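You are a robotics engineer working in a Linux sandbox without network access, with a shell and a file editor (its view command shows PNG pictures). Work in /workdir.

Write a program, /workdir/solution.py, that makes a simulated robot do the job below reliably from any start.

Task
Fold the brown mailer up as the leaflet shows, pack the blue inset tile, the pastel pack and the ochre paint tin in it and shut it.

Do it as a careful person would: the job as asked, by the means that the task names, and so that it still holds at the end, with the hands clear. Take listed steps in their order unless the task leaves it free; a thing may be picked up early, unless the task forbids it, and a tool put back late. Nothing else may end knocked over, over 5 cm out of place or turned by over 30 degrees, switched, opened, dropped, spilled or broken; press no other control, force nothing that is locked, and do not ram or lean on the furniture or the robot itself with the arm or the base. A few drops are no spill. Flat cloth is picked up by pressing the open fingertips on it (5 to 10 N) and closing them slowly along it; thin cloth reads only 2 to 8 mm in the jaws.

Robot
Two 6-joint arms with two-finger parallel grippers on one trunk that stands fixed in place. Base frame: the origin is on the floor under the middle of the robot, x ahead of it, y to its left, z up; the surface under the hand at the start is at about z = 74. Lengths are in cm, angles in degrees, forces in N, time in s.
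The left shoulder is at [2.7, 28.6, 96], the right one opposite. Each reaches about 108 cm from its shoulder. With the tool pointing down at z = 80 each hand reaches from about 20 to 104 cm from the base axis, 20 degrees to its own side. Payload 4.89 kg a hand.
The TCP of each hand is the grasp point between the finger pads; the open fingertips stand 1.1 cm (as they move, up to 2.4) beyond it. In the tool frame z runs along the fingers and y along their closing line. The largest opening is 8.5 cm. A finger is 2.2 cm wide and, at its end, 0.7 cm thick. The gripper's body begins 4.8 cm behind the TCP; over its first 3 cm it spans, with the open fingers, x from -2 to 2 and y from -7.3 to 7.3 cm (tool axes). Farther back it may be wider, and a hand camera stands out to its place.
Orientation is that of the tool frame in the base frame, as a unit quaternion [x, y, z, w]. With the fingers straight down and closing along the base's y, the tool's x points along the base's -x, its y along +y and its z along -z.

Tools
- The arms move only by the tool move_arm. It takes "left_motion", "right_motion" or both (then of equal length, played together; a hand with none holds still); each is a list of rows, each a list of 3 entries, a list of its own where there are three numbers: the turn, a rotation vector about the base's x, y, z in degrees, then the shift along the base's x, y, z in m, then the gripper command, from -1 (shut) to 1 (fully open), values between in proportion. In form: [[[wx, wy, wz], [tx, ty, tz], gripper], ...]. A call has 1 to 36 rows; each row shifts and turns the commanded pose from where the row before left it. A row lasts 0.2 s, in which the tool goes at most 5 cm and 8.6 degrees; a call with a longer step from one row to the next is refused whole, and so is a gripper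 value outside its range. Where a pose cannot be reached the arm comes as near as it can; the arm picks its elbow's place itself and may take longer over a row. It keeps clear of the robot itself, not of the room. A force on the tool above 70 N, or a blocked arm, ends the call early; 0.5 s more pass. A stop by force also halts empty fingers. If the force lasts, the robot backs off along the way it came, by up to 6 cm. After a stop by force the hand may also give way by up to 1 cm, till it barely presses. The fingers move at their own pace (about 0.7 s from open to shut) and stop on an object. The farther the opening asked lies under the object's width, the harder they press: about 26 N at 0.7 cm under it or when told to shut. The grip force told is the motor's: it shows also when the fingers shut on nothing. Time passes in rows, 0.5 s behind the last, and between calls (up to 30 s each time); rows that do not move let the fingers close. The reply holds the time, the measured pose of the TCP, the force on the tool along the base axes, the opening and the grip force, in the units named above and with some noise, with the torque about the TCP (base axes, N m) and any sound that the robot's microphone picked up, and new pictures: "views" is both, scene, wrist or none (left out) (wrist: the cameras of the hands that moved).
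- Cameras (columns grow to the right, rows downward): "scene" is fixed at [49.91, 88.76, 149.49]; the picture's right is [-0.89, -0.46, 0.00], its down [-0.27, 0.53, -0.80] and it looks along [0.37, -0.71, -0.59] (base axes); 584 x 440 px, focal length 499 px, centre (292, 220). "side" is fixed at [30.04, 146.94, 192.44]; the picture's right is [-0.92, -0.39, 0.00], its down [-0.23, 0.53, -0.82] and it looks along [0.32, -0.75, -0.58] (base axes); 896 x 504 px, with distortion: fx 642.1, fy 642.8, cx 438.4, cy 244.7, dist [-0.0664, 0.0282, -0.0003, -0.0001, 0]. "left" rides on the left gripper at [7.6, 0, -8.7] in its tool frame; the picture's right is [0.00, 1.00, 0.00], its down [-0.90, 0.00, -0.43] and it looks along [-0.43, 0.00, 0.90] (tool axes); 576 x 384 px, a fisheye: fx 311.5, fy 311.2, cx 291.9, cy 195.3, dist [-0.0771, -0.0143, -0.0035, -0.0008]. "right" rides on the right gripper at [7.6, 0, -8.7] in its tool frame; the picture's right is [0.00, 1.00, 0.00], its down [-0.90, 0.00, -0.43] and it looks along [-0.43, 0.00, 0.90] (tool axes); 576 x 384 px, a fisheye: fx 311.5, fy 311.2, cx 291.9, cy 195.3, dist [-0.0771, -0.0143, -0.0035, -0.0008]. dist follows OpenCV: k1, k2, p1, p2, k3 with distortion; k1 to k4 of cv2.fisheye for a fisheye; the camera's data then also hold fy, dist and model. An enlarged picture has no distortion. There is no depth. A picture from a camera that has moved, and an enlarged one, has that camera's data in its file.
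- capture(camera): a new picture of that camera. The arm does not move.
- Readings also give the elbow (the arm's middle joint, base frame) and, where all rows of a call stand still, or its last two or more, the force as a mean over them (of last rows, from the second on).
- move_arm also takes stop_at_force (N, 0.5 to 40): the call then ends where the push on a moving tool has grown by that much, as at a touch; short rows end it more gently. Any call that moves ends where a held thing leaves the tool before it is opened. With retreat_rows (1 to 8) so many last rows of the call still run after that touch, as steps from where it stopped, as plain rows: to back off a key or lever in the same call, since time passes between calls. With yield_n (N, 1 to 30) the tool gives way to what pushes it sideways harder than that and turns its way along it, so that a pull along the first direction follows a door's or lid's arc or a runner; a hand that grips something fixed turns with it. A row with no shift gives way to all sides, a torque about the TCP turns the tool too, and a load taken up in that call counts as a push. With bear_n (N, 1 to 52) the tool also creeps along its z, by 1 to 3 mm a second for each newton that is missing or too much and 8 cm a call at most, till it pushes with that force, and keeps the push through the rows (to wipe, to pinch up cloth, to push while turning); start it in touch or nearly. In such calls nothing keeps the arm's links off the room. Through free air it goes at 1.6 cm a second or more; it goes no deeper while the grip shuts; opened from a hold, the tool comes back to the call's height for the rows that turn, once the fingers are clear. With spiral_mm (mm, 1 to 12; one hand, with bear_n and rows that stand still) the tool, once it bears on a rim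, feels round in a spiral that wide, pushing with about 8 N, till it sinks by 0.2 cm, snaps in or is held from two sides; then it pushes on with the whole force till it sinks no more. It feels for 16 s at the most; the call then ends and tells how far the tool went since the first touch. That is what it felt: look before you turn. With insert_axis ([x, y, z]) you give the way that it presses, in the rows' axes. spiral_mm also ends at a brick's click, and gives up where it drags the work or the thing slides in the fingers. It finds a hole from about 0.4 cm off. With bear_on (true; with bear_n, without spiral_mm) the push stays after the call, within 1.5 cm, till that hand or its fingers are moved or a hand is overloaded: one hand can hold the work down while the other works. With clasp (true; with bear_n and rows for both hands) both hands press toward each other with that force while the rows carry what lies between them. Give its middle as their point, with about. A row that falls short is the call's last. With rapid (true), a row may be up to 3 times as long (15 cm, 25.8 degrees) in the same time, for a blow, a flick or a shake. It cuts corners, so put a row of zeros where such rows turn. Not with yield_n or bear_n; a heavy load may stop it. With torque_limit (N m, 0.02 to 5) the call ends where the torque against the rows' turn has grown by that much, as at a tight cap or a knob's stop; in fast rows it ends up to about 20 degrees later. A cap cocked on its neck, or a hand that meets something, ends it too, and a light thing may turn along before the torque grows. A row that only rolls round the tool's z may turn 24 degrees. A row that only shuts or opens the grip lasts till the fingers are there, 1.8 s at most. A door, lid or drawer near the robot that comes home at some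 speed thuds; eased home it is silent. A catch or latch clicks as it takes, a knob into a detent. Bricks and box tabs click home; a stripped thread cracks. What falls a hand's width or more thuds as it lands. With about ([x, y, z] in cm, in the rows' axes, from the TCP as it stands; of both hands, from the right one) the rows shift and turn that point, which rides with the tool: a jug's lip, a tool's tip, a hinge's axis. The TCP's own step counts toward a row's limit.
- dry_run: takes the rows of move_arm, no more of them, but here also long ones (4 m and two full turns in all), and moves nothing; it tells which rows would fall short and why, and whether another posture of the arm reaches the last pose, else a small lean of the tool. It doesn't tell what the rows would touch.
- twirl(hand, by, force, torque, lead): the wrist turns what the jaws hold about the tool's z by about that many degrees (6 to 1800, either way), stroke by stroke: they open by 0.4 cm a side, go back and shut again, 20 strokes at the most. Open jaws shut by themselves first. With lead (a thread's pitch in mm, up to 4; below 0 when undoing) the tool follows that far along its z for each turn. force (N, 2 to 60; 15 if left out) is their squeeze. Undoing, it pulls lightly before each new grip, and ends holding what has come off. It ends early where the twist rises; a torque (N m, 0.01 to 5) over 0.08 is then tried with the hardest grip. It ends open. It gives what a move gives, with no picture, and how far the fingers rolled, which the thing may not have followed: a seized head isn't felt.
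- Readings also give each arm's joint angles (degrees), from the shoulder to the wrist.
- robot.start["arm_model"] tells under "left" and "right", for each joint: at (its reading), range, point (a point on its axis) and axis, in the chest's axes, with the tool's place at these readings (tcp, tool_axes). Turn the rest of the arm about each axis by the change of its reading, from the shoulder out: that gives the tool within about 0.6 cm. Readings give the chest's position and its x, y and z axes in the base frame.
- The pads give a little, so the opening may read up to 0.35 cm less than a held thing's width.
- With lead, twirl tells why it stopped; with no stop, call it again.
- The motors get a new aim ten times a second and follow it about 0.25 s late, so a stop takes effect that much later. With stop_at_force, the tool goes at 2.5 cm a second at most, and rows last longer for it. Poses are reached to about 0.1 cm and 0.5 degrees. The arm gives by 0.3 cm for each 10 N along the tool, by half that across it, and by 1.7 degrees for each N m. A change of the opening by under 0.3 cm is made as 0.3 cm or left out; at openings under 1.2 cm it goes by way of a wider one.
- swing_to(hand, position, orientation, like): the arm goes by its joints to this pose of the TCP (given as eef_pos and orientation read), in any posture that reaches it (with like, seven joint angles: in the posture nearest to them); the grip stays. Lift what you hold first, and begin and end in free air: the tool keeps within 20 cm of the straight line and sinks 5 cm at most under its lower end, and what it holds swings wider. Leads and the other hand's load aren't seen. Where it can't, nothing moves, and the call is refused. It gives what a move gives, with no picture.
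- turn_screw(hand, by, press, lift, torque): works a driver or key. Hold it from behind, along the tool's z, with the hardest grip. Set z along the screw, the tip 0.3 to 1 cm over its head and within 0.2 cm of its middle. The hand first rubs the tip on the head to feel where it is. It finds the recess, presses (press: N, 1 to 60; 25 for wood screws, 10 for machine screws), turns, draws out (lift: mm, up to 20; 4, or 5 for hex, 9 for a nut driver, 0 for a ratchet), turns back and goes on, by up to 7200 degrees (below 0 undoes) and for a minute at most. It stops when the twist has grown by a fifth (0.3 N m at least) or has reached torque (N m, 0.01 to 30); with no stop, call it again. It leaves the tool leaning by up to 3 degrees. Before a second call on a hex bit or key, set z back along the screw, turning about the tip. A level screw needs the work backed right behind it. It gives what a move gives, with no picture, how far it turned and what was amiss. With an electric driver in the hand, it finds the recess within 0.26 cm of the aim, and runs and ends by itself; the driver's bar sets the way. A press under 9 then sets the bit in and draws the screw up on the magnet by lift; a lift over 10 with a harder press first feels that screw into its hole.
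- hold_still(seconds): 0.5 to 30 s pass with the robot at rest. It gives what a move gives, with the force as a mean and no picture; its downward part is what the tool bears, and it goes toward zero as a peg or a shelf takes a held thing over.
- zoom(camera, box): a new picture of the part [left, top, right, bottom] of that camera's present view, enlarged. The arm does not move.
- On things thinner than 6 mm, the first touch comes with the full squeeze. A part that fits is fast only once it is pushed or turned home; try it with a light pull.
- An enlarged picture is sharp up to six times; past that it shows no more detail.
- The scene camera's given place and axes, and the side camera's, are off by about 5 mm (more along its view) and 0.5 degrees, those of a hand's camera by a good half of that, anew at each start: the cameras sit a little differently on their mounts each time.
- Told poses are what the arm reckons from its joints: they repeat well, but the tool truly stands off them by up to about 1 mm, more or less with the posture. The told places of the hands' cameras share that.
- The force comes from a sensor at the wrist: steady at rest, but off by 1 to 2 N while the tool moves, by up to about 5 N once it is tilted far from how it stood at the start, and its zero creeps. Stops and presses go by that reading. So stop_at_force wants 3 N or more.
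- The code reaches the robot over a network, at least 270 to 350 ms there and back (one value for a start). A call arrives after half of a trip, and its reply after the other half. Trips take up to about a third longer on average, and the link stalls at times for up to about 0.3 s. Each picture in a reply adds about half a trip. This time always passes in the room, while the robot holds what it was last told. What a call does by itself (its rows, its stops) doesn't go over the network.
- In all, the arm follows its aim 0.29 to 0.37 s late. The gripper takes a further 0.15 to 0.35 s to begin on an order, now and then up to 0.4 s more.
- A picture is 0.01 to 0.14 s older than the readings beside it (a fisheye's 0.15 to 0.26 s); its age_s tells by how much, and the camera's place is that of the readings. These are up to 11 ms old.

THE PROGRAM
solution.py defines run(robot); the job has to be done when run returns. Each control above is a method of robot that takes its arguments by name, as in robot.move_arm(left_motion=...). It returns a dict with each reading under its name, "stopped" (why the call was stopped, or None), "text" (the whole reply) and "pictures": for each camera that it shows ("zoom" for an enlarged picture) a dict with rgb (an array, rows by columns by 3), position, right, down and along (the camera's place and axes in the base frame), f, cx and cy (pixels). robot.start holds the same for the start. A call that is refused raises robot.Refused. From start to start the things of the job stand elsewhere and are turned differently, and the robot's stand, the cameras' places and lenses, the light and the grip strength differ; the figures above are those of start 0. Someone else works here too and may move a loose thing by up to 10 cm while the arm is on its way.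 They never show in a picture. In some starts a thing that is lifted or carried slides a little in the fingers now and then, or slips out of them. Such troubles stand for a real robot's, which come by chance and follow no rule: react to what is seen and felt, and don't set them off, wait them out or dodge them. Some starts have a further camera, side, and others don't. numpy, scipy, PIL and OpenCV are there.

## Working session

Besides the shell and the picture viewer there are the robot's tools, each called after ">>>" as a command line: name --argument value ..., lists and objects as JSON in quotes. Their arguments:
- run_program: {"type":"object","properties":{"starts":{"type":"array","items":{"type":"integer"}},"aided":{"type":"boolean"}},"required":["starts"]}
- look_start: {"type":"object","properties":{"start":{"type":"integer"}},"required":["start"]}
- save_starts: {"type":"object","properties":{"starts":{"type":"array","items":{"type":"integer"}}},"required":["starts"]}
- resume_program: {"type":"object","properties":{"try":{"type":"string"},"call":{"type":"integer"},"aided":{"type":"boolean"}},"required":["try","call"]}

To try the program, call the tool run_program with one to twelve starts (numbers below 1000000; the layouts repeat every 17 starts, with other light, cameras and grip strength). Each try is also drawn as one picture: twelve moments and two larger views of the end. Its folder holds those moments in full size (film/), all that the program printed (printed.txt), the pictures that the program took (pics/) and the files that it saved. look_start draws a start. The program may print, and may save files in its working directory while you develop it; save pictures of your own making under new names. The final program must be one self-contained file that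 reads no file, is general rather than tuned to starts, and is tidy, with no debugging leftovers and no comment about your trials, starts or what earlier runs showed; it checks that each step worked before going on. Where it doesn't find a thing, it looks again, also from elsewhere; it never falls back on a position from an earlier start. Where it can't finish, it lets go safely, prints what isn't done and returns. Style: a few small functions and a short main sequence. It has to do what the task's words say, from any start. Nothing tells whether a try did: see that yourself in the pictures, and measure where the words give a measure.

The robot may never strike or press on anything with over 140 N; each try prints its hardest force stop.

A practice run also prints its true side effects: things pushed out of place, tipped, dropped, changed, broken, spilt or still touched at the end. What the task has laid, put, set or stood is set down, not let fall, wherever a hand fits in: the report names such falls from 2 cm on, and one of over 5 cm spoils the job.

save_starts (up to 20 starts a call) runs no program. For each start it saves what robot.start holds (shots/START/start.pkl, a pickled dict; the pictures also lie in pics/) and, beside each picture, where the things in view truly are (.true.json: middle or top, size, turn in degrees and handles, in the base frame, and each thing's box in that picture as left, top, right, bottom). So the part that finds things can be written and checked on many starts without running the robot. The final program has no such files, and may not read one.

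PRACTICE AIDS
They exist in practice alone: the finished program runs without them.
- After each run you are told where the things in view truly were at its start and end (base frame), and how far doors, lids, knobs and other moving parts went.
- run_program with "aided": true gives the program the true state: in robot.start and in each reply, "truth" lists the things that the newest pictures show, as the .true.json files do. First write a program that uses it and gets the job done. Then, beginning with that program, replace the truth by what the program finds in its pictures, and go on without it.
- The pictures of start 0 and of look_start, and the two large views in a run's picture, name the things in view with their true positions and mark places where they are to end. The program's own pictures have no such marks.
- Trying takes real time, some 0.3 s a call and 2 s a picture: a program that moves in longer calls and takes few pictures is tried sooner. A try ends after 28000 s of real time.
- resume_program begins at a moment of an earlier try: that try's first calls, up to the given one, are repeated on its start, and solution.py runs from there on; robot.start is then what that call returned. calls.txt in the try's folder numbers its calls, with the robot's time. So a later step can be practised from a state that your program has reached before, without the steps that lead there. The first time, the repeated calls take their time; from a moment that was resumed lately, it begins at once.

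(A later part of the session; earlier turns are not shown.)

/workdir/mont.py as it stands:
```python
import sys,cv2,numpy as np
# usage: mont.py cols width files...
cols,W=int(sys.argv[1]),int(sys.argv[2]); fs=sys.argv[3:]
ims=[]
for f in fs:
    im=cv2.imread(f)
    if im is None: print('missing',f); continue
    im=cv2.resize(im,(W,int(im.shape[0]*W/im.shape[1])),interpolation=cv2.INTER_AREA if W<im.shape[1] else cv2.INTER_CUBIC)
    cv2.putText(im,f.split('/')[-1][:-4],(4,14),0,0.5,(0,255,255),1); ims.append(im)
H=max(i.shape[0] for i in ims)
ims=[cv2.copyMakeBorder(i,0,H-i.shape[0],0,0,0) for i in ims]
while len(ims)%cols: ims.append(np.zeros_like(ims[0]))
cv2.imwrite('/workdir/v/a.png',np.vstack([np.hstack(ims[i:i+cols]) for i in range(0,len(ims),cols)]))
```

```bash
cd /workdir && echo ------- && cat lib.py && echo ------- && cat f.py && echo ------ && cat t.py && cat mk.sh last.sh
```

```text
-------
import json, pickle
import numpy as np, cv2
from scipy.spatial.transform import Rotation as Rot
from PIL import Image

def unit(v):
    v=np.asarray(v,float); return v/np.linalg.norm(v)
def frame(z,y):
    z=unit(z); y=np.asarray(y,float); y=unit(y-z*(y@z))
    return np.column_stack([np.cross(y,z),y,z])
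DOWN=frame([0,0,-1],[0,1,0])
def rot(axis,deg): return Rot.from_rotvec(unit(axis)*np.radians(deg)).as_matrix()

class Bot:
    def __init__(s,robot):
        s.r=robot; s.last=robot.start; s.grip={h:2*min(1,robot.start[h+'_gripper_width']/8.5)-1 for h in('left','right')}
        s.n=0; s.cmd={h:s.pose(h) for h in s.grip}
    def pose(s,h):
        return np.array(s.last[h+'_eef_pos']),Rot.from_quat(s.last[h+'_orientation']).as_matrix()
    def rows(s,h,way,v=4.0,w=8.0):
        p,R=s.cmd[h]; g=s.grip[h]; out=[]
        for wp in way:
            q,Q=wp[0],wp[1]
            q=p if q is None else np.asarray(q,float); Q=R if Q is None else Q
            if len(wp)>2 and wp[2] is not None: g=wp[2]
            rv=Rot.from_matrix(Q@R.T).as_rotvec(degrees=True)
            n=max(1,int(np.ceil(max(np.linalg.norm(q-p)/v,np.linalg.norm(rv)/w))))
            out+=[(p+(q-p)*k/n,Rot.from_rotvec(rv*k/n,degrees=True).as_matrix()@R,g) for k in range(1,n+1)]
            p,R=q,Q
        return out
    def go(s,left=None,right=None,v=4.0,w=8.0,**kw):
        M={h:s.rows(h,x,v,w) for h,x in(('left',left),('right',right)) if x}
        n=max(map(len,M.values()))
        for m in M.values(): m+=[m[-1]]*(n-len(m))
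        for i in range(0,n,36):
            A={}
            for h,m in M.items():
                A[h+'_motion']=[]
                for q,Q,g in m[i:i+36]:
                    p,R=s.cmd[h]; A[h+'_motion'].append([Rot.from_matrix(Q@R.T).as_rotvec(degrees=True).tolist(),((q-p)/100).tolist(),g]); s.cmd[h]=(q,Q); s.grip[h]=g
            s.last=s.r.move_arm(**A,**kw)
            why=s.last['stopped']
            for l in s.last['text'].split('\n'):
                if not any(l.startswith(k) for k in('t:','stops so far','left_','right_','chest','left joints','right joints')) and l.strip(): log('      !',l[:200])
            if why and 'passed its limit' in why: raise RuntimeError(why)
            if why or 'out of reach' in s.last['text']:
                for h in s.cmd:
                    if h not in M and why: M[h]=[(*s.cmd[h],s.grip[h])]*n
                for h in M: s.cmd[h]=s.pose(h)
                if why and 'left the tool' in why:
                    k=i+int(why.split('row')[1].split()[0].strip(':,'))
                    log('   (resume)')
                    return s.go(**{h:m[min(k,n-1):] for h,m in M.items()},v=max(v,4),w=8.5,**kw)
                break
        return s.last
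    def save(s,name,pic):
        Image.fromarray(pic['rgb']).save(name+'.png'); pickle.dump(pic,open(name+'.pkl','wb'))
    def cap(s,cam,name):
        p=s.r.capture(camera=cam)['pictures'][cam]; s.save(name,p); return p
    def zoom(s,cam,box,name):
        p=s.r.zoom(camera=cam,box=box)['pictures']['zoom']; s.save(name,p); return p

def project(c,P):
    d=np.asarray(P,float)-c['position']
    x,y,z=d@c['right'],d@c['down'],d@c['along']
    if c.get('model')=='fisheye':
        r=np.hypot(x,y)+1e-9; t=np.arctan2(r,z); k=c['dist']
        s=t*(1+k[0]*t**2+k[1]*t**4+k[2]*t**6+k[3]*t**8)/r; x,y=x*s,y*s
    else:
        x,y=x/z,y/z
        if c.get('model')=='radial':
            k=c['dist']; r2=x*x+y*y; s=1+k[0]*r2+k[1]*r2**2+k[4]*r2**3
            x,y=x*s+2*k[2]*x*y+k[3]*(r2+2*x*x),y*s+k[2]*(r2+2*y*y)+2*k[3]*x*y
    return np.stack([c['f']*x+c['cx'],c.get('fy',c['f'])*y+c['cy']],-1)

def log(*a):
    with open('log.txt','a') as f: print(*a,file=f)
def f1(x,n=1): return np.round(np.asarray(x,float),n).tolist()
SHORT={'front wall':'F','back wall':'B','lid':'LID','left front ear':'eFL','right front ear':'eFR','left back ear':'eBL','right back ear':'eBR','left outer wall':'oL','right outer wall':'oR','left wall top':'tL','right wall top':'tR','left inner wall':'iL','right inner wall':'iR','tuck flap':'TF','left lid wing':'wL','right lid wing':'wR'}
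class Dev(Bot):
    def __init__(s,robot):
        super().__init__(robot); s.T={}; s.shown={}; s.take(robot.start); s.C=np.array([61,-4,74.]); s.A=np.eye(3)
        for h in('left','right'):
            if robot.start[h+'_gripper_width']<0.5: s.grip[h]=-1
    def take(s,r):
        new=[]
        for t in r.get('truth') or []:
            n=t['name'].replace('brown mailer','').strip() or 'box'; n=SHORT.get(n,n); s.T[n]=t; new.append(n)
        return new
    def setbox(s):
        t=s.T['box']; a=np.radians(t['yaw']+90)
        s.C=np.array([*t['centre'][:2],74.0]); s.A=rot([0,0,1],np.degrees(a))
    def P(s,u,v,z): return s.C+s.A@np.array([u,v,z],float)
    def F(s,z,y): return s.A@frame(z,y)
    def tip(s,u,v,z,R,g=None,L=2.4):
        return (s.P(u,v,z)-R[:,2]*L,R,g)
    def loc(s,h,L=2.4):
        p,R=s.pose(h); L=reach(max(0,s.last[h+'_gripper_width'])); return s.A.T@(p+R[:,2]*L-s.C)
    def rep(s,tag,r=None,hands='lr'):
        r=r or s.last; new=s.take(r)
        t=s.T['box']; bx=''
        if 'box' in new:
            d=s.A.T@(np.array(t['centre'])-s.C); da=t['yaw']+90-np.degrees(np.arctan2(s.A[1,0],s.A[0,0]))
            if np.abs(d-[0,0,.1]).max()>0.15 or abs(da)>0.7 or t['tilt']: bx=f"box{f1(d)} {da:.0f} t{t['tilt']}"
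        ch=[n for n in sorted(new) if abs(s.T[n].get('now',0)-s.shown.get(n,0))>1.4]
        for n in ch: s.shown[n]=s.T[n]['now']
        log(tag,' '.join(f"{n}={s.T[n]['now']:.0f}" for n in ch),bx,'|',
            *[f"{h[0]}{f1(s.loc(h),1)} F{f1(s.A.T@np.array(s.last[h+'_ft_force']))}".replace(', ',' ')+(f" w{s.last[h+'_gripper_width']}" if s.last[h+'_gripper_width']>0 else '') for h in('left','right') if h[0] in hands])
    def see(s,tag,cams=('scene',)):
        for c in cams:
            r=s.r.capture(camera=c); s.save(f'{s.n:02d}{tag}_{c}',r['pictures'][c]); s.rep(tag,r)
        s.n+=1
    def zm(s,tag,cam='scene',rad=22):
        c=s.r.start['pictures'].get(cam) if s.r.start.get('pictures') else None
        if c is None: c=s.r.capture(camera=cam)['pictures'][cam]; s.r.start.setdefault('pictures',{})[cam]=c
        p=s.P(2,0,4); q=project(c,p); d=rad*c['f']/np.linalg.norm(p-c['position']); H,W=c['rgb'].shape[:2]; e=d*H/W
        x=np.clip(q[0],d,W-d); y=np.clip(q[1],e,H-e)
        r=s.r.zoom(camera=cam,box=[int(x-d),int(y-e),int(x+d),int(y+e)]); Image.fromarray(r['pictures']['zoom']['rgb']).save(f'{s.n:02d}{tag}_z{cam}.png'); s.n+=1
        s.rep(tag,r)

def corner(R,n):
    n=R.T@n
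    return R@np.array([1.1*np.clip(n[0]/0.03,-1,1),0.65*np.clip(n[1]/0.03,-1,1),0])
def arc(b,hinge,e0,n0,r,angles,R,g=-1):
    """waypoints pushing a panel about its hinge; all in box frame; R may be function of angle"""
    out=[]
    for a in angles:
        t=np.radians(a); e=np.cos(t)*np.array(e0)+np.sin(t)*np.array(n0); n=np.cos(t)*np.array(n0)-np.sin(t)*np.array(e0)
        Q=R(a) if callable(R) else R; rr=r(a) if callable(r) else r
        p=np.array(hinge)+rr*e-0.15*n-corner(Q,n)
        out.append(b.tip(*p,b.A@Q,g))
    return out
def span(a,b,step=8): return np.linspace(a,b,int(np.ceil(abs(b-a)/step))+1)
def aim(pitch=0,lean=0,spin=0):
    """pitch: fingers point forward; lean: fingers point to +v; spin about own axis"""
    return rot([1,0,0],lean)@rot([0,1,0],-pitch)@rot([0,0,1],spin)@DOWN
def edge_arc(b,hinge,e0,n0,L,angles,R,up):
    """carry the free edge (radius L) on the finger's face, `up` cm from its tip"""
    out=[]
    for a in angles:
        t=np.radians(a); e=np.cos(t)*np.array(e0)+np.sin(t)*np.array(n0); n=np.cos(t)*np.array(n0)-np.sin(t)*np.array(e0)
        p=np.array(hinge)+L*e-0.15*n+R[:,2]*(up(a) if callable(up) else up)-corner(R,np.array(n0)-np.array(e0)*1.0)
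        out.append(b.tip(*p,b.A@R,-1))
    return out
def reach(o): return -3.27+np.sqrt(5.7**2-(o/2-0.6)**2)
def G(o): return o/4.25-1
def around(b,hinge,e0,n0,r,angles,R,off=1.35):
    """finger parallel to the hinge, its side pushes the panel"""
    out=[]
    for a in angles:
        t=np.radians(a); e=np.cos(t)*np.array(e0)+np.sin(t)*np.array(n0); n=np.cos(t)*np.array(n0)-np.sin(t)*np.array(e0)
        out.append(b.tip(*(np.array(hinge)+r*e-off*n),b.A@R,-1))
    return out
def side_wp(b,s,u,w,z,o,lean=0,pitch=0):
    """inner finger's pad tip at w inward of the side hinge; s=+1 left, -1 right"""
    R=aim(pitch,-s*lean); m=R[:,1]*-s
    p=np.array([u,s*(10.3-w),z])-m*o/2
    return b.tip(*p,b.A@R,G(o),reach(o))
def lift_side(b,s,o):
    out=[]
    for a in span(-10,70,8):
        l=35*min(1,1-a/70); t=np.radians(a); lr=np.radians(l)
        K=np.array([-13.2*np.cos(t)-.15*np.sin(t),.15+13.2*np.sin(t)-.15*np.cos(t)])
        K=K+2*np.array([np.sin(lr),-np.cos(lr)])-1.25*np.array([np.cos(lr),np.sin(lr)])
        out.append(side_wp(b,s,-4.4*np.clip((70-a)/40,0,1),*K,o,l))
    return out
-------
HAND={1:'left',-1:'right'}
def lean(s,pitch=0,inward=0,spin=0): return aim(pitch,-s*inward,s*spin)
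def W(b,u,v,z,R,o=0): return b.tip(u,v,z,b.A@R,G(o),reach(o))
def mv(b,s,way,**kw): return b.go(**{HAND[s]:way},**kw)
def low(R): return 0.3+1.1*abs(R[2,0])+0.65*abs(R[2,1])
def press(b,s,u,v,R,o=0,over=0.75):
    mv(b,s,[W(b,u,v,low(R)+0.5,R,o)]); mv(b,s,[W(b,u,v,low(R)-over,R,o)],v=0.4)
def drag(b,goal):
    for i in range(4):
        b.see('x',['scene']); b.setbox()
        yaw=np.degrees(np.arctan2(b.A[1,0],b.A[0,0])); d=np.array([*goal,74])-b.C
        if np.linalg.norm(d)<0.7 and abs(yaw)<2: return
        b.go(**{HAND[s]:[(b.P(0,s*14,z)+[0,0,2.4],DOWN,-1) for z in(6,0.6)] for s in(1,-1)})
        b.go(**{HAND[s]:[(None,None)]*3 for s in(1,-1)},bear_n=5); b.rep('bear')
        for h in b.cmd: b.cmd[h]=b.pose(h)
        b.go(**{HAND[s]:[(b.cmd[HAND[s]][0]+d*k+(rot([0,0,1],-yaw*k)-np.eye(3))@b.A@[0,s*14,0],DOWN) for k in np.linspace(0,1,6)[1:]] for s in(1,-1)},v=1.5,bear_n=5); b.rep('drag')
        for h in b.cmd: b.cmd[h]=b.pose(h)
        b.go(**{h:[(b.cmd[h][0]+[0,0,6],None)] for h in b.cmd})
def prebend(b):
    R=aim(33); V=aim(0)
    b.go(left=[W(b,10,3,6,V)],right=[W(b,-16,-4,6,R),W(b,-16,-4,-2.5,R)])
    press(b,1,10,3,V)
    way=edge_arc(b,[6.4,-4,.15],[-1,0,0],[0,0,1],19.1,span(-3.5,52,5),R,2.0)
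    mv(b,-1,way,v=2); b.r.hold_still(seconds=2); b.zm('pre')
    mv(b,-1,way[:3:-1]+[W(b,-17,-8,6,R),W(b,-10,-24,16,V)],v=3)
    mv(b,1,[W(b,10,3,10,V),W(b,2,-1,13,aim(30))]); b.zm('rest')
def flip(b):
    def at(a):
        R=aim(np.interp(a,[5,30],[70,45])); t=np.radians(a)
        return W(b,6.4-11.3*np.cos(t),-4,11.3*np.sin(t)+low(R),R)
    mv(b,1,[at(42)]); mv(b,1,[at(a) for a in span(42,3)],v=1.5); press(b,1,-4.9,-4,aim(70),0,1.0); b.zm('flip'); b.setbox()
def back_wall(b,top=158):
    def at(a):
        R=lean(-1,0,np.interp(a,[128,146],[58,30]),90); t=np.radians(a)
        e=np.array([np.cos(t),0,np.sin(t)]); m=np.array([np.sin(t),0,-np.cos(t)])
        r=np.interp(a,[100,128,140],[14.5,8.5,7.3]); v=np.interp(a,[100,125,140],[-12.3,-9.3,-6.5])
        return W(b,*(np.array([6.4,v,.15])+r*e+(1.3+1.3*max(0,np.cos(t)))*m),R)
    R=lean(-1,0,58,90)
    mv(b,-1,[W(b,14,-22,12,R),W(b,21,-19,4,R)]+[at(a) for a in span(20,140,6)],v=2)
    mv(b,-1,[at(a) for a in span(140,top,4)],v=1)
    b.r.hold_still(seconds=7); b.zm('held')
    mv(b,-1,[at(a) for a in span(top,78,6)]+[W(b,15,-22,13,R)],v=2); b.zm('B')
def stroke(b,hinge,e0,n0,r,angles,R):
    out=[]
    for a in angles:
        t=np.radians(a); Q=R(a) if callable(R) else R
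        e=np.cos(t)*np.array(e0)+np.sin(t)*np.array(n0); n=np.cos(t)*np.array(n0)-np.sin(t)*np.array(e0)
        x,y,z=Q.T@n; off=0.15+1.1*abs(x)+max(0.65*abs(y),1.25*abs(y)-0.6*z)
        out.append(W(b,*(np.array(hinge)+r*e-off*n),Q))
    return out
def front_wall(b):
    V=lean(1,14,20); R=aim(33); H=([-6.4,-4.5,.15],[-1,0,0],[0,0,1])
    b.go(left=[W(b,-5,-4,4,aim(65)),W(b,2.2,2.5,4,V)],right=[W(b,-4,-26,14,aim(0)),W(b,-16,-18,8,R)])
    press(b,1,2.2,2.5,V,0,1.0)
    mv(b,-1,[W(b,-16,-4.5,2,R),W(b,-16,-4.5,-2.5,R)]); b.rep('a')
    way=arc(b,*H,4.6,span(50,142),R)
    mv(b,-1,edge_arc(b,*H,6.3,span(-10,48),R,2.0)+way,v=1); b.r.hold_still(seconds=5)
    mv(b,-1,way[:0:-1],v=2); b.zm('F')
def ear(b,s,end,top=155):
    t=np.radians(86 if end>0 else 80); up=np.array([end*np.cos(t),0,np.sin(t)]); n=np.array([-end*np.sin(t),0,np.cos(t)])
    R=(lambda a:lean(s,np.interp(a,[0,70],[0,17]),np.interp(a,[50,120],[52,40]))) if end>0 else lean(s,5,35)
    way=stroke(b,np.array([end*6.4,s*10,.15])+2.2*up,[0,s,0],n,4.2,span(-40 if end>0 else -25,top,11),R)
    R=lean(s,5,45); out=W(b,end*10,s*22,8,R); side=W(b,0,s*22,8,R)
    mv(b,s,[side,out,way[0]]); mv(b,s,way,v=1.5); b.r.hold_still(seconds=4); b.zm('ear')
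    mv(b,s,way[:7:-1]+[side],v=2); b.zm('ear')
def straighten(b,s):
    R=lean(s,0,58,90)
    mv(b,s,[W(b,0,s*22,11,R),W(b,12.5,s*20,12,R),W(b,12.5,s*11.5,11,R)]); mv(b,s,[W(b,6.6,s*11.5,11,R)],v=1); b.r.hold_still(seconds=2); b.zm('push')
    mv(b,s,[W(b,10,s*11.5,11,R),W(b,10,s*22,12,R)],v=2); b.zm('rest')
def pinch(b,s):
    R=lean(s,0,0,-90); v=s*5.5
    mv(b,s,[W(b,-7,s*12,13,R,6),W(b,-7,v,10,R,6),W(b,-7,v,3.3,R,6),W(b,-6.4,v,3.3,R,6)])
    p=b.cmd[HAND[s]][0]; mv(b,s,[(p,None,-1)]); mv(b,s,[(p-[0,0,.15],None,-1)]); b.zm('pinch')
def tilt(b,s,deg):
    p,R=b.cmd[HAND[s]]; Q=rot(b.A[:,0],-s*deg); c=b.P(0,s*10.3,0)
    return (c+Q@(p-c),Q@R)
def roll(b,s,u=0):
    home=b.cmd[HAND[-s]]; o=6.3
    def carry(a):
        l=45*(70-a)/51; t=np.radians(a); lr=np.radians(l)
        K=np.array([-13.2*np.cos(t),.15+13.2*np.sin(t)])+1.8*np.array([np.sin(lr),-np.cos(lr)])-1.3*np.array([np.cos(lr),np.sin(lr)])
        return side_wp(b,s,u,*K,0,l)
    b.go(**{HAND[-s]:[tilt(b,-s,11)],HAND[s]:[side_wp(b,s,u,-17,8,0,45),side_wp(b,s,u,-16.5,1.6,0,45)]},v=3,w=3); b.zm('tilt')
    mv(b,s,[side_wp(b,s,u,-11.9,1.6,0,45)],v=2)
    mv(b,-s,[home],w=3); b.zm('under')
    mv(b,s,[carry(a) for a in span(19,70)],v=1.5); b.zm('up')
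    for w,z,oo in [(-3,10.8,o),(1.05,10.6,o),(3.1,9.2,o),(4.2,7.1,o),(4.2,5.2,o),(4.0,4.5,5.0),(3.4,3.9,4.0),(2.4,3.5,2.8),(1.6,3.3,1.9),(0.85,3.3,1.0),(0.45,3.3,0.1)]:
        mv(b,s,[side_wp(b,s,u,w,z,oo)],v=0.7); b.zm(f'w{w}z{z}',rad=16)
    mv(b,s,[side_wp(b,s,u,2,3,3.4)]*4+[side_wp(b,s,u,2,12,3.4)]); b.zm('end',rad=16)
------
def run(robot):
    b=Dev(robot); b.see('x',['scene']); b.setbox()
    back_wall(b); front_wall(b); b.setbox(); ear(b,-1,1); ear(b,-1,-1); b.setbox(); pinch(b,-1); b.setbox()
    mv(b,1,[W(b,2.2,3,10,lean(1,14,20)),W(b,-1,18,12,lean(1,14,20))]); ear(b,1,1); ear(b,1,-1); straighten(b,1); roll(b,1)
#!/bin/bash
cat lib.py "$@" > solution.py
#!/bin/bash
cd /workdir; cd $(ls -d runs/* | tail -1); pwd; cat log.txt; grep -A12 Traceback printed.txt; python3 ../../mont.py ${1:-4} ${2:-440} [0-9]*.png
```

```bash
cd /workdir && cat mock.py mock2.py kin.py ortho.py mont.py; ls; ls runs
```

```text
import numpy as np,pickle,json,itertools
from kin import *
def segd(a,b,c,d):
    s=np.linspace(0,1,9)[:,None]; P=a+(b-a)*s; t=np.clip((P-c)@(d-c)/max((d-c)@(d-c),1e-9),0,1)
    return np.linalg.norm(P-(c+t[:,None]*(d-c)),axis=1).min()
def caps(h,q,g):
    p,Q,P,A=fk(h,q,True); T=lambda x,y,z:p+Q@np.array([x,y,z]); w=(g+1)/2
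    w1=P[3]; w2=P[4]; w3=P[5]; ax=unit(w2-w1)
    L=[('fore',P[2],w1,4.5),('w1',w1-ax*2,w2+ax*1,4.3),('w2',w2,w3+unit(w3-w2)*1,4.3),('w3',w3,T(0,0,-13.5),4.0),('cam',T(3,0,-11),T(7.8,0,-9.5),1.8),('con',T(-4.2,0,-9.5),T(-4.2,0,-11),1.4),('palm',T(0,-2.3,-8.5),T(0,2.3,-8.5),2.0)]
    for s in(1,-1):
        L+=[('pad',T(0,s*(0.3+4.3*w),1.6-1.3*w),T(0,s*(.5+4.3*w),-1.5-1.3*w),0.9),('link',T(0,s*(1.6+4.6*w),-2.2-1.3*w),T(0,s*(5.2+0.6*w),-6.3-2*w),1.3)]
    return L
class Mock:
    def __init__(s,n=5,truth=True):
        s.start=pickle.load(open(f'/workdir/shots/{n}/start.pkl','rb'))
        s.start['truth']=[t for c in s.start['pictures'] for t in json.load(open(f'/workdir/shots/{n}/pics/000_{c}.true.json'))['things']]
        s.q={h:np.array(s.start[h+'_joint angles'])[J] for h in('left','right')}; s.g={h:1 for h in s.q}
        s.p={h:fk(h,s.q[h]) for h in s.q}; s.k=0
    def read(s):
        r=dict(stopped=None,text='',t=0,pictures=dict(s.start['pictures'],zoom=s.start['pictures']['scene']))
        for h in s.q:
            p,Q=s.p[h]; r[h+'_eef_pos']=list(p); r[h+'_orientation']=list(Rot.from_matrix(Q).as_quat()); r[h+'_ft_force']=[0,0,0]; r[h+'_ft_torque']=[0,0,0]; r[h+'_gripper_width']=(s.g[h]+1)*4.25; r[h+'_grasp_force']=0
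            r[h+'_joint angles']=list(np.insert(s.q[h],2,0))
        return r
    def move_arm(s,left_motion=None,right_motion=None,**kw):
        import traceback
        s.k+=1; M=dict(left=left_motion,right=right_motion); worst={}
        def note(k,v,x):
            if k not in worst or v<worst[k][0]: worst[k]=(round(float(v),1),x)
        for i in range(len(left_motion or right_motion)):
            for h,m in M.items():
                if not m: continue
                w,t,g=m[i]; assert np.linalg.norm(w)<=(8.6 if not kw.get('rapid') else 25) and np.linalg.norm(t)<=0.05
                p,Q=s.p[h]; s.p[h]=(p+100*np.array(t),Rot.from_rotvec(w,degrees=True).as_matrix()@Q); s.g[h]=g
                q,e=ik(h,*s.p[h],s.q[h]); dq=np.abs(q-s.q[h]).max(); s.q[h]=q
                if e>0.1: note(h+' reach',-e,(i,f1(q,0)))
                if dq>20: note(h+' jump',-dq,i)
                if q[2]<20: note(h+' elbow',q[2],i)
                if abs(np.sin(np.radians(q[4])))<0.26: note(h+' wristsing',abs(q[4]),i)
            C={h:caps(h,s.q[h],s.g[h]) for h in s.q}
            for a in C['left']:
                for c in C['right']:
                    d=segd(a[1],a[2],c[1],c[2])-a[3]-c[3]
                    if d<3: note('arms',d,(i,a[0],c[0]))
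            for h in C:
                w=fk(h,s.q[h],True)[2][3:5]; d=min(np.hypot(max(0,x[0]-15),max(0,x[2]-80)) for x in w)
                if d<11: note(h+' body',d,i)
                for a in C[h]:
                    if a[0]=='pad': continue
                    for t in np.linspace(0,1,5):
                        x=a[1]+(a[2]-a[1])*t; d=np.hypot(max(0,59-x[0]),max(0,x[2]-74))-a[3]
                        if d<1: note(h+' table',d,(i,a[0]))
        if worst: print('call',s.k,'line',[f.lineno for f in traceback.extract_stack()[-5:-1] if 'solution' in f.filename],worst)
        return s.read()
    def capture(s,**k): return s.read()
    zoom=hold_still=capture
if __name__=='__main__':
    import sys,os; sys.path.insert(0,'/workdir'); os.makedirs('/tmp/m',exist_ok=True); os.chdir('/tmp/m')
    import solution; solution.run(Mock(int(sys.argv[1]) if sys.argv[1:] else 5))
import sys,os,json,re,numpy as np,pickle
from mock import *
def at(C,yaw,left=None,right=None,n=10):
    m=Mock(n)
    for t in m.start['truth']:
        if t['name']=='brown mailer': t['centre']=[*C,74.1]; t['yaw']=yaw-90
    for h,x in(('left',left),('right',right)):
        if x is not None:
            q,e=ik(h,np.array(x[0],float),x[1],it=200); m.q[h]=q; m.p[h]=fk(h,q); m.g[h]=-1
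    m.start.update({k:v for k,v in m.read().items() if k!='pictures'})
    return m
def go(m):
    os.makedirs('/tmp/m',exist_ok=True); sys.path.insert(0,'/workdir'); os.chdir('/tmp/m')
    import solution; solution.run(m)
import pickle,numpy as np
from lib import *
_S=pickle.load(open('/workdir/shots/0/start.pkl','rb')); AM=_S['arm_model']; CH=np.array([0,0,96.])
J=[0,1,3,4,5,6]
def fk(h,q,full=False):
    m=AM[h]; R=np.eye(3); t=np.zeros(3); P=[];A=[]
    for k,j in enumerate(J):
        p=np.array(m['point'][j]); a=unit(m['axis'][j])
        P.append(R@p+t+CH); A.append(R@a)
        r=Rot.from_rotvec(a*np.radians(q[k]-m['at'][j])).as_matrix()
        t=R@(p-r@p)+t; R=R@r
    p=R@np.array(m['tcp'])+t+CH; Q=R@np.array(m['tool_axes']).T
    return (p,Q,np.array(P),np.array(A)) if full else (p,Q)
def q0(h): return np.array([AM[h]['at'][j] for j in J])
def lim(h): return np.array([AM[h]['range'][j] for j in J])
def ik(h,p,R,q=None,it=40):
    q=q0(h) if q is None else np.array(q,float); L=lim(h)
    for i in range(it):
        x,Q,P,A=fk(h,q,True)
        e=np.r_[p-x,20*Rot.from_matrix(R@Q.T).as_rotvec()]
        if np.linalg.norm(e)<0.01: break
        Jm=np.vstack([np.cross(A,x-P).T,20*A.T])
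        d=Jm.T@np.linalg.solve(Jm@Jm.T+0.5*np.eye(6),e)
        d*=min(1,0.3/np.abs(d).max())
        q=np.clip(q+np.degrees(d),L[:,0],L[:,1])
    return q,np.linalg.norm(e)
if __name__=='__main__':
    np.set_printoptions(precision=1,suppress=True)
    print(fk('right',[15.6,63.2,5.7,49.2,84.5,14.6]))
    for name,z in dict(down=[0,0,-1],f30=[.5,0,-.866],f60=[.866,0,-.5],b15=[-.26,0,-.966],b30=[-.5,0,-.866],b45=[-.7,0,-.7],l30=[0,.5,-.866],l60=[0,.866,-.5],r30=[0,-.5,-.866]).items():
        print(name)
        for y in (-20,-5,10):
            row=[]
            for zz in (76,86,96):
                xs=[x for x in range(55,125,2) if ik('right',np.array([x,y,zz]),frame(z,[0,1,0.001]))[1]<0.1]
                row.append(max(xs) if xs else None)
            print('  y',y,'max x at z 76,86,96:',row)
import pickle,sys,numpy as np,cv2
from lib import *
S=4
xs=np.arange(45,135,1/S); ys=np.arange(-65,65,1/S)
P=np.stack(np.broadcast_arrays(xs[::-1,None],ys[None,::-1],74.0),-1)
ims=[]
for s in range(17):
    d=pickle.load(open(f'shots/{s}/start.pkl','rb')); out=np.zeros(P.shape,np.uint8)
    for n in ['side','left','right']:
        c=d['pictures'][n]; q=project(c,P).astype(np.float32)
        im=cv2.remap(c['rgb'],q[...,0]-.5,q[...,1]-.5,cv2.INTER_LINEAR)
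        m=(im.sum(-1)>0)
        if n!='side': m&=(P[...,0]<72)&((P[...,1]>-8) if n=='left' else (P[...,1]<-8))
        out[m]=im[m]
    out=out[...,::-1].copy()
    for x in (59,): 
        for y in range(-60,61,10): cv2.circle(out,(int((65-y)*S),int((135-x)*S)),1,(0,255,0),-1)
    cv2.putText(out,str(s),(5,15),0,.6,(0,255,255)); ims.append(out)
ims=ims[:16]
cv2.imwrite('v/a.png',np.vstack([np.hstack(ims[i:i+4]) for i in range(0,16,4)]))
import sys,cv2,numpy as np
# usage: mont.py cols width files...
cols,W=int(sys.argv[1]),int(sys.argv[2]); fs=sys.argv[3:]
ims=[]
for f in fs:
    im=cv2.imread(f)
    if im is None: print('missing',f); continue
    im=cv2.resize(im,(W,int(im.shape[0]*W/im.shape[1])),interpolation=cv2.INTER_AREA if W<im.shape[1] else cv2.INTER_CUBIC)
    cv2.putText(im,f.split('/')[-1][:-4],(4,14),0,0.5,(0,255,255),1); ims.append(im)
H=max(i.shape[0] for i in ims)
ims=[cv2.copyMakeBorder(i,0,H-i.shape[0],0,0,0) for i in ims]
while len(ims)%cols: ims.append(np.zeros_like(ims[0]))
cv2.imwrite('/workdir/v/a.png',np.vstack([np.hstack(ims[i:i+cols]) for i in range(0,len(ims),cols)]))
f.py
kin.py
last.sh
lib.py
mk.sh
mock.py
mock2.py
mont.py
ortho.py
pics
runs
shots
solution.py
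start0
t.py
v
002_start5
003_start5
004_start5
005_start5
006_start5
007_start5
008_start5
009_start5
010_start10
011_start10
012_start10
013_start10
014_start10
015_start10
016_start10
017_start10
018_start10
019_start10
020_start10
021_start10
022_start10
023_start10
024_start10
```

>>> resume_program --try "runs/024_start10" --call 27 --aided true

```text
start 10: the program ran to its end; ended at 246 s after 84 calls; force stops 0; side effects: order box front is still touched; picture: runs/025_start10/film.png
truly, at the start (base frame, cm): brown mailer middle [69.8, -6.6, 74.1], turned -85.0 degrees; blue inset tile middle [67.7, 30.1, 74.8], turned -88.0 degrees; brown mailer inside top [70.2, -6.6, 74.3], turned -85.0 degrees; pastel pack middle [71.6, -40.9, 74.8], turned -16.0 degrees; ochre paint tin middle [91.8, -38.0, 74.8], turned -88.0 degrees; brown mailer left inner wall middle [67.9, 13.7, 74.1], turned to 0.0 degrees (shut 90.0, open 0.0); brown mailer left front ear middle [59.2, 5.3, 74.1], turned to -0.0 degrees (shut 90.0, open 0.0); brown mailer left wall top middle [68.2, 10.3, 74.1], turned to 0.0 degrees (shut 90.0, open 0.0); brown mailer left outer wall middle [68.5, 6.8, 74.1], turned to 0.0 degrees (shut 90.0, open 0.0); brown mailer right inner wall middle [71.6, -27.0, 74.1], turned to 0.0 degrees (shut 90.0, open 0.0); brown mailer left back ear middle [78.0, 7.0, 74.1], turned to 0.0 degrees (shut 90.0, open 0.0); brown mailer right wall top middle [71.3, -23.6, 74.1], turned to 0.0 degrees (shut 90.0, open 0.0); brown mailer right front ear middle [61.5, -20.3, 74.1], turned to -0.0 degrees (shut 90.0, open 0.0); brown mailer front wall middle [60.3, -7.5, 74.1], turned to 0.0 degrees (shut 90.0, open 0.0); brown mailer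 right outer wall middle [71.0, -20.1, 74.1], turned to 0.0 degrees (shut 90.0, open 0.0); brown mailer right back ear middle [80.3, -18.6, 74.1], turned to 0.0 degrees (shut 90.0, open 0.0)
truly, at the end (base frame, cm): brown mailer middle [67.6, -4.4, 74.2], turned -88.0 degrees; blue inset tile middle [67.7, 30.1, 74.8], turned -88.0 degrees; brown mailer inside top [68.0, -4.4, 74.3], turned -88.0 degrees; pastel pack middle [71.6, -40.9, 74.8], turned -16.0 degrees; ochre paint tin middle [91.8, -38.0, 74.8], turned -88.0 degrees; brown mailer right front ear middle [64.4, -14.5, 77.2], turned to 90.8 degrees (shut 90.0, open 0.0); brown mailer front wall middle [61.2, -4.6, 77.3], turned to 90.0 degrees (shut 90.0, open 0.0); brown mailer left inner wall middle [67.2, 7.2, 81.5], turned to 35.8 degrees (shut 90.0, open 0.0); brown mailer left lid wing middle [74.8, 7.5, 86.8], turned to 1.1 degrees (shut 90.0, open 0.0); brown mailer left wall top middle [67.1, 9.8, 79.4], turned to 57.7 degrees (shut 90.0, open 0.0); brown mailer right outer wall middle [68.1, -17.9, 74.2], turned to 0.5 degrees (shut 90.0, open 0.0); brown mailer right back ear middle [71.9, -14.5, 77.5], turned to 84.7 degrees (shut 90.0, open 0.0); brown mailer left back ear middle [71.1, 5.9, 77.5], turned to 87.4 degrees (shut 90.0, open 0.0); brown mailer left front ear middle [63.7, 5.5, 77.2], turned to 89.4 degrees (shut 90.0, open 0.0); brown mailer left outer wall middle [67.1, 7.9, 76.6], turned to 51.1 degrees (shut 90.0, open 0.0); brown mailer lid middle [75.2, -4.1, 86.6], turned to 0.5 degrees (shut 90.0, open 0.0)
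truly, parts that move: brown mailer left inner wall turns from 90 (shut) to 0 (open) degrees: 0 at the start, 0 to 63.4 on the way, 35.8 at the end; brown mailer left front ear turns from 90 (shut) to 0 (open) degrees: -0 at the start, -6.5 to 160.9 on the way, 89.4 at the end; brown mailer left wall top turns from 90 (shut) to 0 (open) degrees: 0 at the start, 0 to 99.5 on the way, 57.7 at the end; brown mailer left outer wall turns from 90 (shut) to 0 (open) degrees: 0 at the start, 0 to 90.4 on the way, 51.1 at the end; brown mailer right inner wall turns from 90 (shut) to 0 (open) degrees: 0 at the start, 0 to 0 on the way, -0 at the end; brown mailer left back ear turns from 90 (shut) to 0 (open) degrees: 0 at the start, -20.7 to 150.6 on the way, 87.4 at the end; brown mailer right wall top turns from 90 (shut) to 0 (open) degrees: 0 at the start, 0 to 1 on the way, 0.9 at the end; brown mailer right front ear turns from 90 (shut) to 0 (open) degrees: -0 at the start, -6.5 to 155.6 on the way, 90.8 at the end
```

```bash
cd /workdir && cd runs/025_start10 && cat log.txt && ls *.png && python3 ../../mont.py 4 440 $(ls [0-9]*.png | tail -16)
```

```text
x B=20 box[6.4, -0.3, 0.1] 1 t0 | l[1.7 -4.3 1.3] F[-1.5 1.2 19.6] r[-3.4 -24.3 15.7] F[-0.1 -0.8 0.3]
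held B=150 LID=5 eBR=-41  | l[-4.8 -4.0 1.3] F[-2.1 1.4 19.2] r[0.6 -6.5 4.6] F[9.5 2.8 6.2]
B B=89 LID=2 eBR=-21 wR=2  | l[-4.9 -4.0 1.3] F[-2.9 1.7 19.9] r[15.0 -21.9 13.1] F[0.4 2.5 -0.3]
a eBL=-21  | l[2.2 2.5 0.6] F[-7.8 2.9 36.0] r[-16.0 -4.5 -2.5] F[0.8 -1.1 0.2]
F F=80  | l[2.3 2.5 0.6] F[-5.9 2.5 35.8] r[-9.9 -4.5 3.4] F[1.0 -1.4 0.1]
ear B=84 eBR=146 box[0.2, -0.0, 0.1] 1 t0 | l[2.4 2.5 0.6] F[-1.9 0.1 33.9] r[3.7 -6.8 2.6] F[0.1 1.1 -0.1]
ear eBR=85 box[0.2, -0.0, 0.1] 1 t0 | l[2.4 2.5 0.6] F[-1.4 0.1 34.2] r[-0.0 -22.0 8.0] F[0.3 2.4 -0.7]
ear F=75 eFR=156 box[0.2, -0.0, 0.1] 1 t0 | l[2.5 2.5 0.6] F[-1.1 0.3 34.0] r[-3.8 -6.9 2.8] F[0.8 0.9 -0.2]
ear  box[0.2, -0.0, 0.1] 1 t0 | l[2.5 2.5 0.6] F[-1.2 0.3 34.0] r[0.0 -22.0 8.1] F[0.1 2.4 -0.5]
pinch F=90 eFR=91  | l[2.3 2.5 0.6] F[-0.9 -0.1 33.7] r[-6.3 -5.5 2.8] F[0.6 -0.9 3.8] w0.27
ear B=80 eBL=150  | l[3.7 6.6 1.6] F[-0.6 0.1 -1.0] r[-6.3 -5.6 2.8] F[0.5 0.2 3.5] w0.32
ear eBL=87  | l[-0.1 22.0 7.1] F[0.1 -0.9 -0.9] r[-6.3 -5.5 2.8] F[0.1 0.3 5.1] w0.27
ear eFL=160  | l[-3.8 6.7 1.9] F[1.2 0.2 -0.3] r[-6.3 -5.6 2.8] F[-1.4 -1.8 6.7] w0.27
ear eFL=94  | l[0.0 22.0 7.1] F[0.4 -1.0 -0.8] r[-6.3 -5.5 2.8] F[0.2 -0.9 5.1] w0.27
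push B=92 wL=7 box[0.0, 0.0, 0.2] 0 t1 | l[6.7 11.5 10.3] F[1.8 -0.2 -1.0] r[-6.3 -5.5 2.8] F[-0.8 -0.8 5.0] w0.27
rest B=90 wL=1  | l[10.1 22.0 11.2] F[0.2 -1.4 -1.8] r[-6.3 -5.5 2.8] F[0.1 -1.6 6.5] w0.27
tilt oR=11 box[-0.0, -0.2, 2.0] 0 t11 | l[-0.0 26.8 0.6] F[0.9 -0.9 0.0] r[-6.3 -6.1 3.6] F[0.1 1.1 4.6] w0.27
under iL=4 oL=9 oR=1 tL=5  | l[-0.1 22.3 0.6] F[0.6 0.8 -1.2] r[-6.3 -5.6 2.8] F[-1.0 -2.0 4.7] w0.27
up iL=7 oL=63 tL=7  | l[-0.1 16.2 9.9] F[-0.1 1.0 0.5] r[-6.3 -5.6 2.8] F[0.8 -1.1 3.5] w0.27
w-3z10.8 iL=11 oL=69 tL=14  | l[0.0 16.5 10.0] F[-0.3 1.1 4.9] w6.32 r[-6.3 -5.6 2.8] F[-0.4 -2.7 3.6] w0.27
w1.05z10.6 eBL=89 oL=84 tL=18  | l[-0.0 12.5 9.9] F[0.0 0.6 5.0] w6.45 r[-6.3 -5.5 2.8] F[-0.4 0.3 5.4] w0.27
w3.1z9.2 tL=38  | l[-0.0 10.4 8.4] F[-0.5 -0.3 4.5] w6.51 r[-6.3 -5.5 2.8] F[-0.7 -0.9 4.8] w0.27
w4.2z7.1 B=86 eBL=90 oL=90 tL=68  | l[0.0 9.4 6.3] F[1.0 1.3 3.4] w6.45 r[-6.3 -5.5 2.8] F[-1.3 -0.6 4.3] w0.27
w4.2z5.2 tL=99  | l[-0.0 9.2 4.5] F[-0.2 -2.0 5.0] w6.51 r[-6.3 -5.5 2.8] F[-0.9 2.3 4.7] w0.27
w4.0z4.5 eFL=92 iL=30  | l[-0.1 8.8 3.8] F[-1.7 -3.3 5.6] w5.32 r[-6.3 -5.5 2.8] F[-0.0 2.3 4.4] w0.27
w3.4z3.9 iL=55  | l[-0.1 8.8 3.2] F[-0.2 -4.3 5.2] w4.32 r[-6.3 -5.5 2.8] F[-0.0 1.9 4.5] w0.27
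w2.4z3.5 eFL=90 iL=63  | l[-0.1 9.0 3.1] F[-1.2 -10.5 9.7] w4.21 r[-6.3 -5.4 2.8] F[0.9 4.4 3.6] w0.27
w1.6z3.3  box[0.0, 0.3, 0.1] 0 t0 | l[-0.1 9.1 3.1] F[-2.7 -14.5 12.1] w4.21 r[-6.3 -5.3 2.8] F[1.7 8.5 4.4] w0.27
w0.85z3.3  box[0.0, 0.4, 0.1] 1 t0 | l[-0.1 9.3 3.1] F[-2.3 -17.5 11.1] w4.21 r[-6.3 -5.1 2.8] F[3.4 11.6 1.7] w0.32
w0.45z3.3  box[0.0, 0.5, 0.1] 1 t0 | l[-0.1 9.4 3.1] F[-4.6 -15.2 12.5] w4.16 r[-6.3 -5.1 2.8] F[2.5 12.3 3.5] w0.32
      ! stopped in row 7 (left hand): the held thing left the tool; the commanded pose is now the measured one
   (resume)
end eBL=87 iL=36 oL=51 tL=58  | l[-0.0 10.0 11.9] F[-0.2 -0.4 0.3] w3.35 r[-6.4 -5.5 2.8] F[-0.2 -1.4 3.2] w0.27
00x_scene.png
01held_zscene.png
02B_zscene.png
03F_zscene.png
04ear_zscene.png
05ear_zscene.png
06ear_zscene.png
07ear_zscene.png
08pinch_zscene.png
09ear_zscene.png
10ear_zscene.png
11ear_zscene.png
12ear_zscene.png
13push_zscene.png
14rest_zscene.png
15tilt_zscene.png
16under_zscene.png
17up_zscene.png
18w-3z10.8_zscene.png
19w1.05z10.6_zscene.png
20w3.1z9.2_zscene.png
21w4.2z7.1_zscene.png
22w4.2z5.2_zscene.png
23w4.0z4.5_zscene.png
24w3.4z3.9_zscene.png
25w2.4z3.5_zscene.png
26w1.6z3.3_zscene.png
27w0.85z3.3_zscene.png
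28w0.45z3.3_zscene.png
29end_zscene.png
film.png
```

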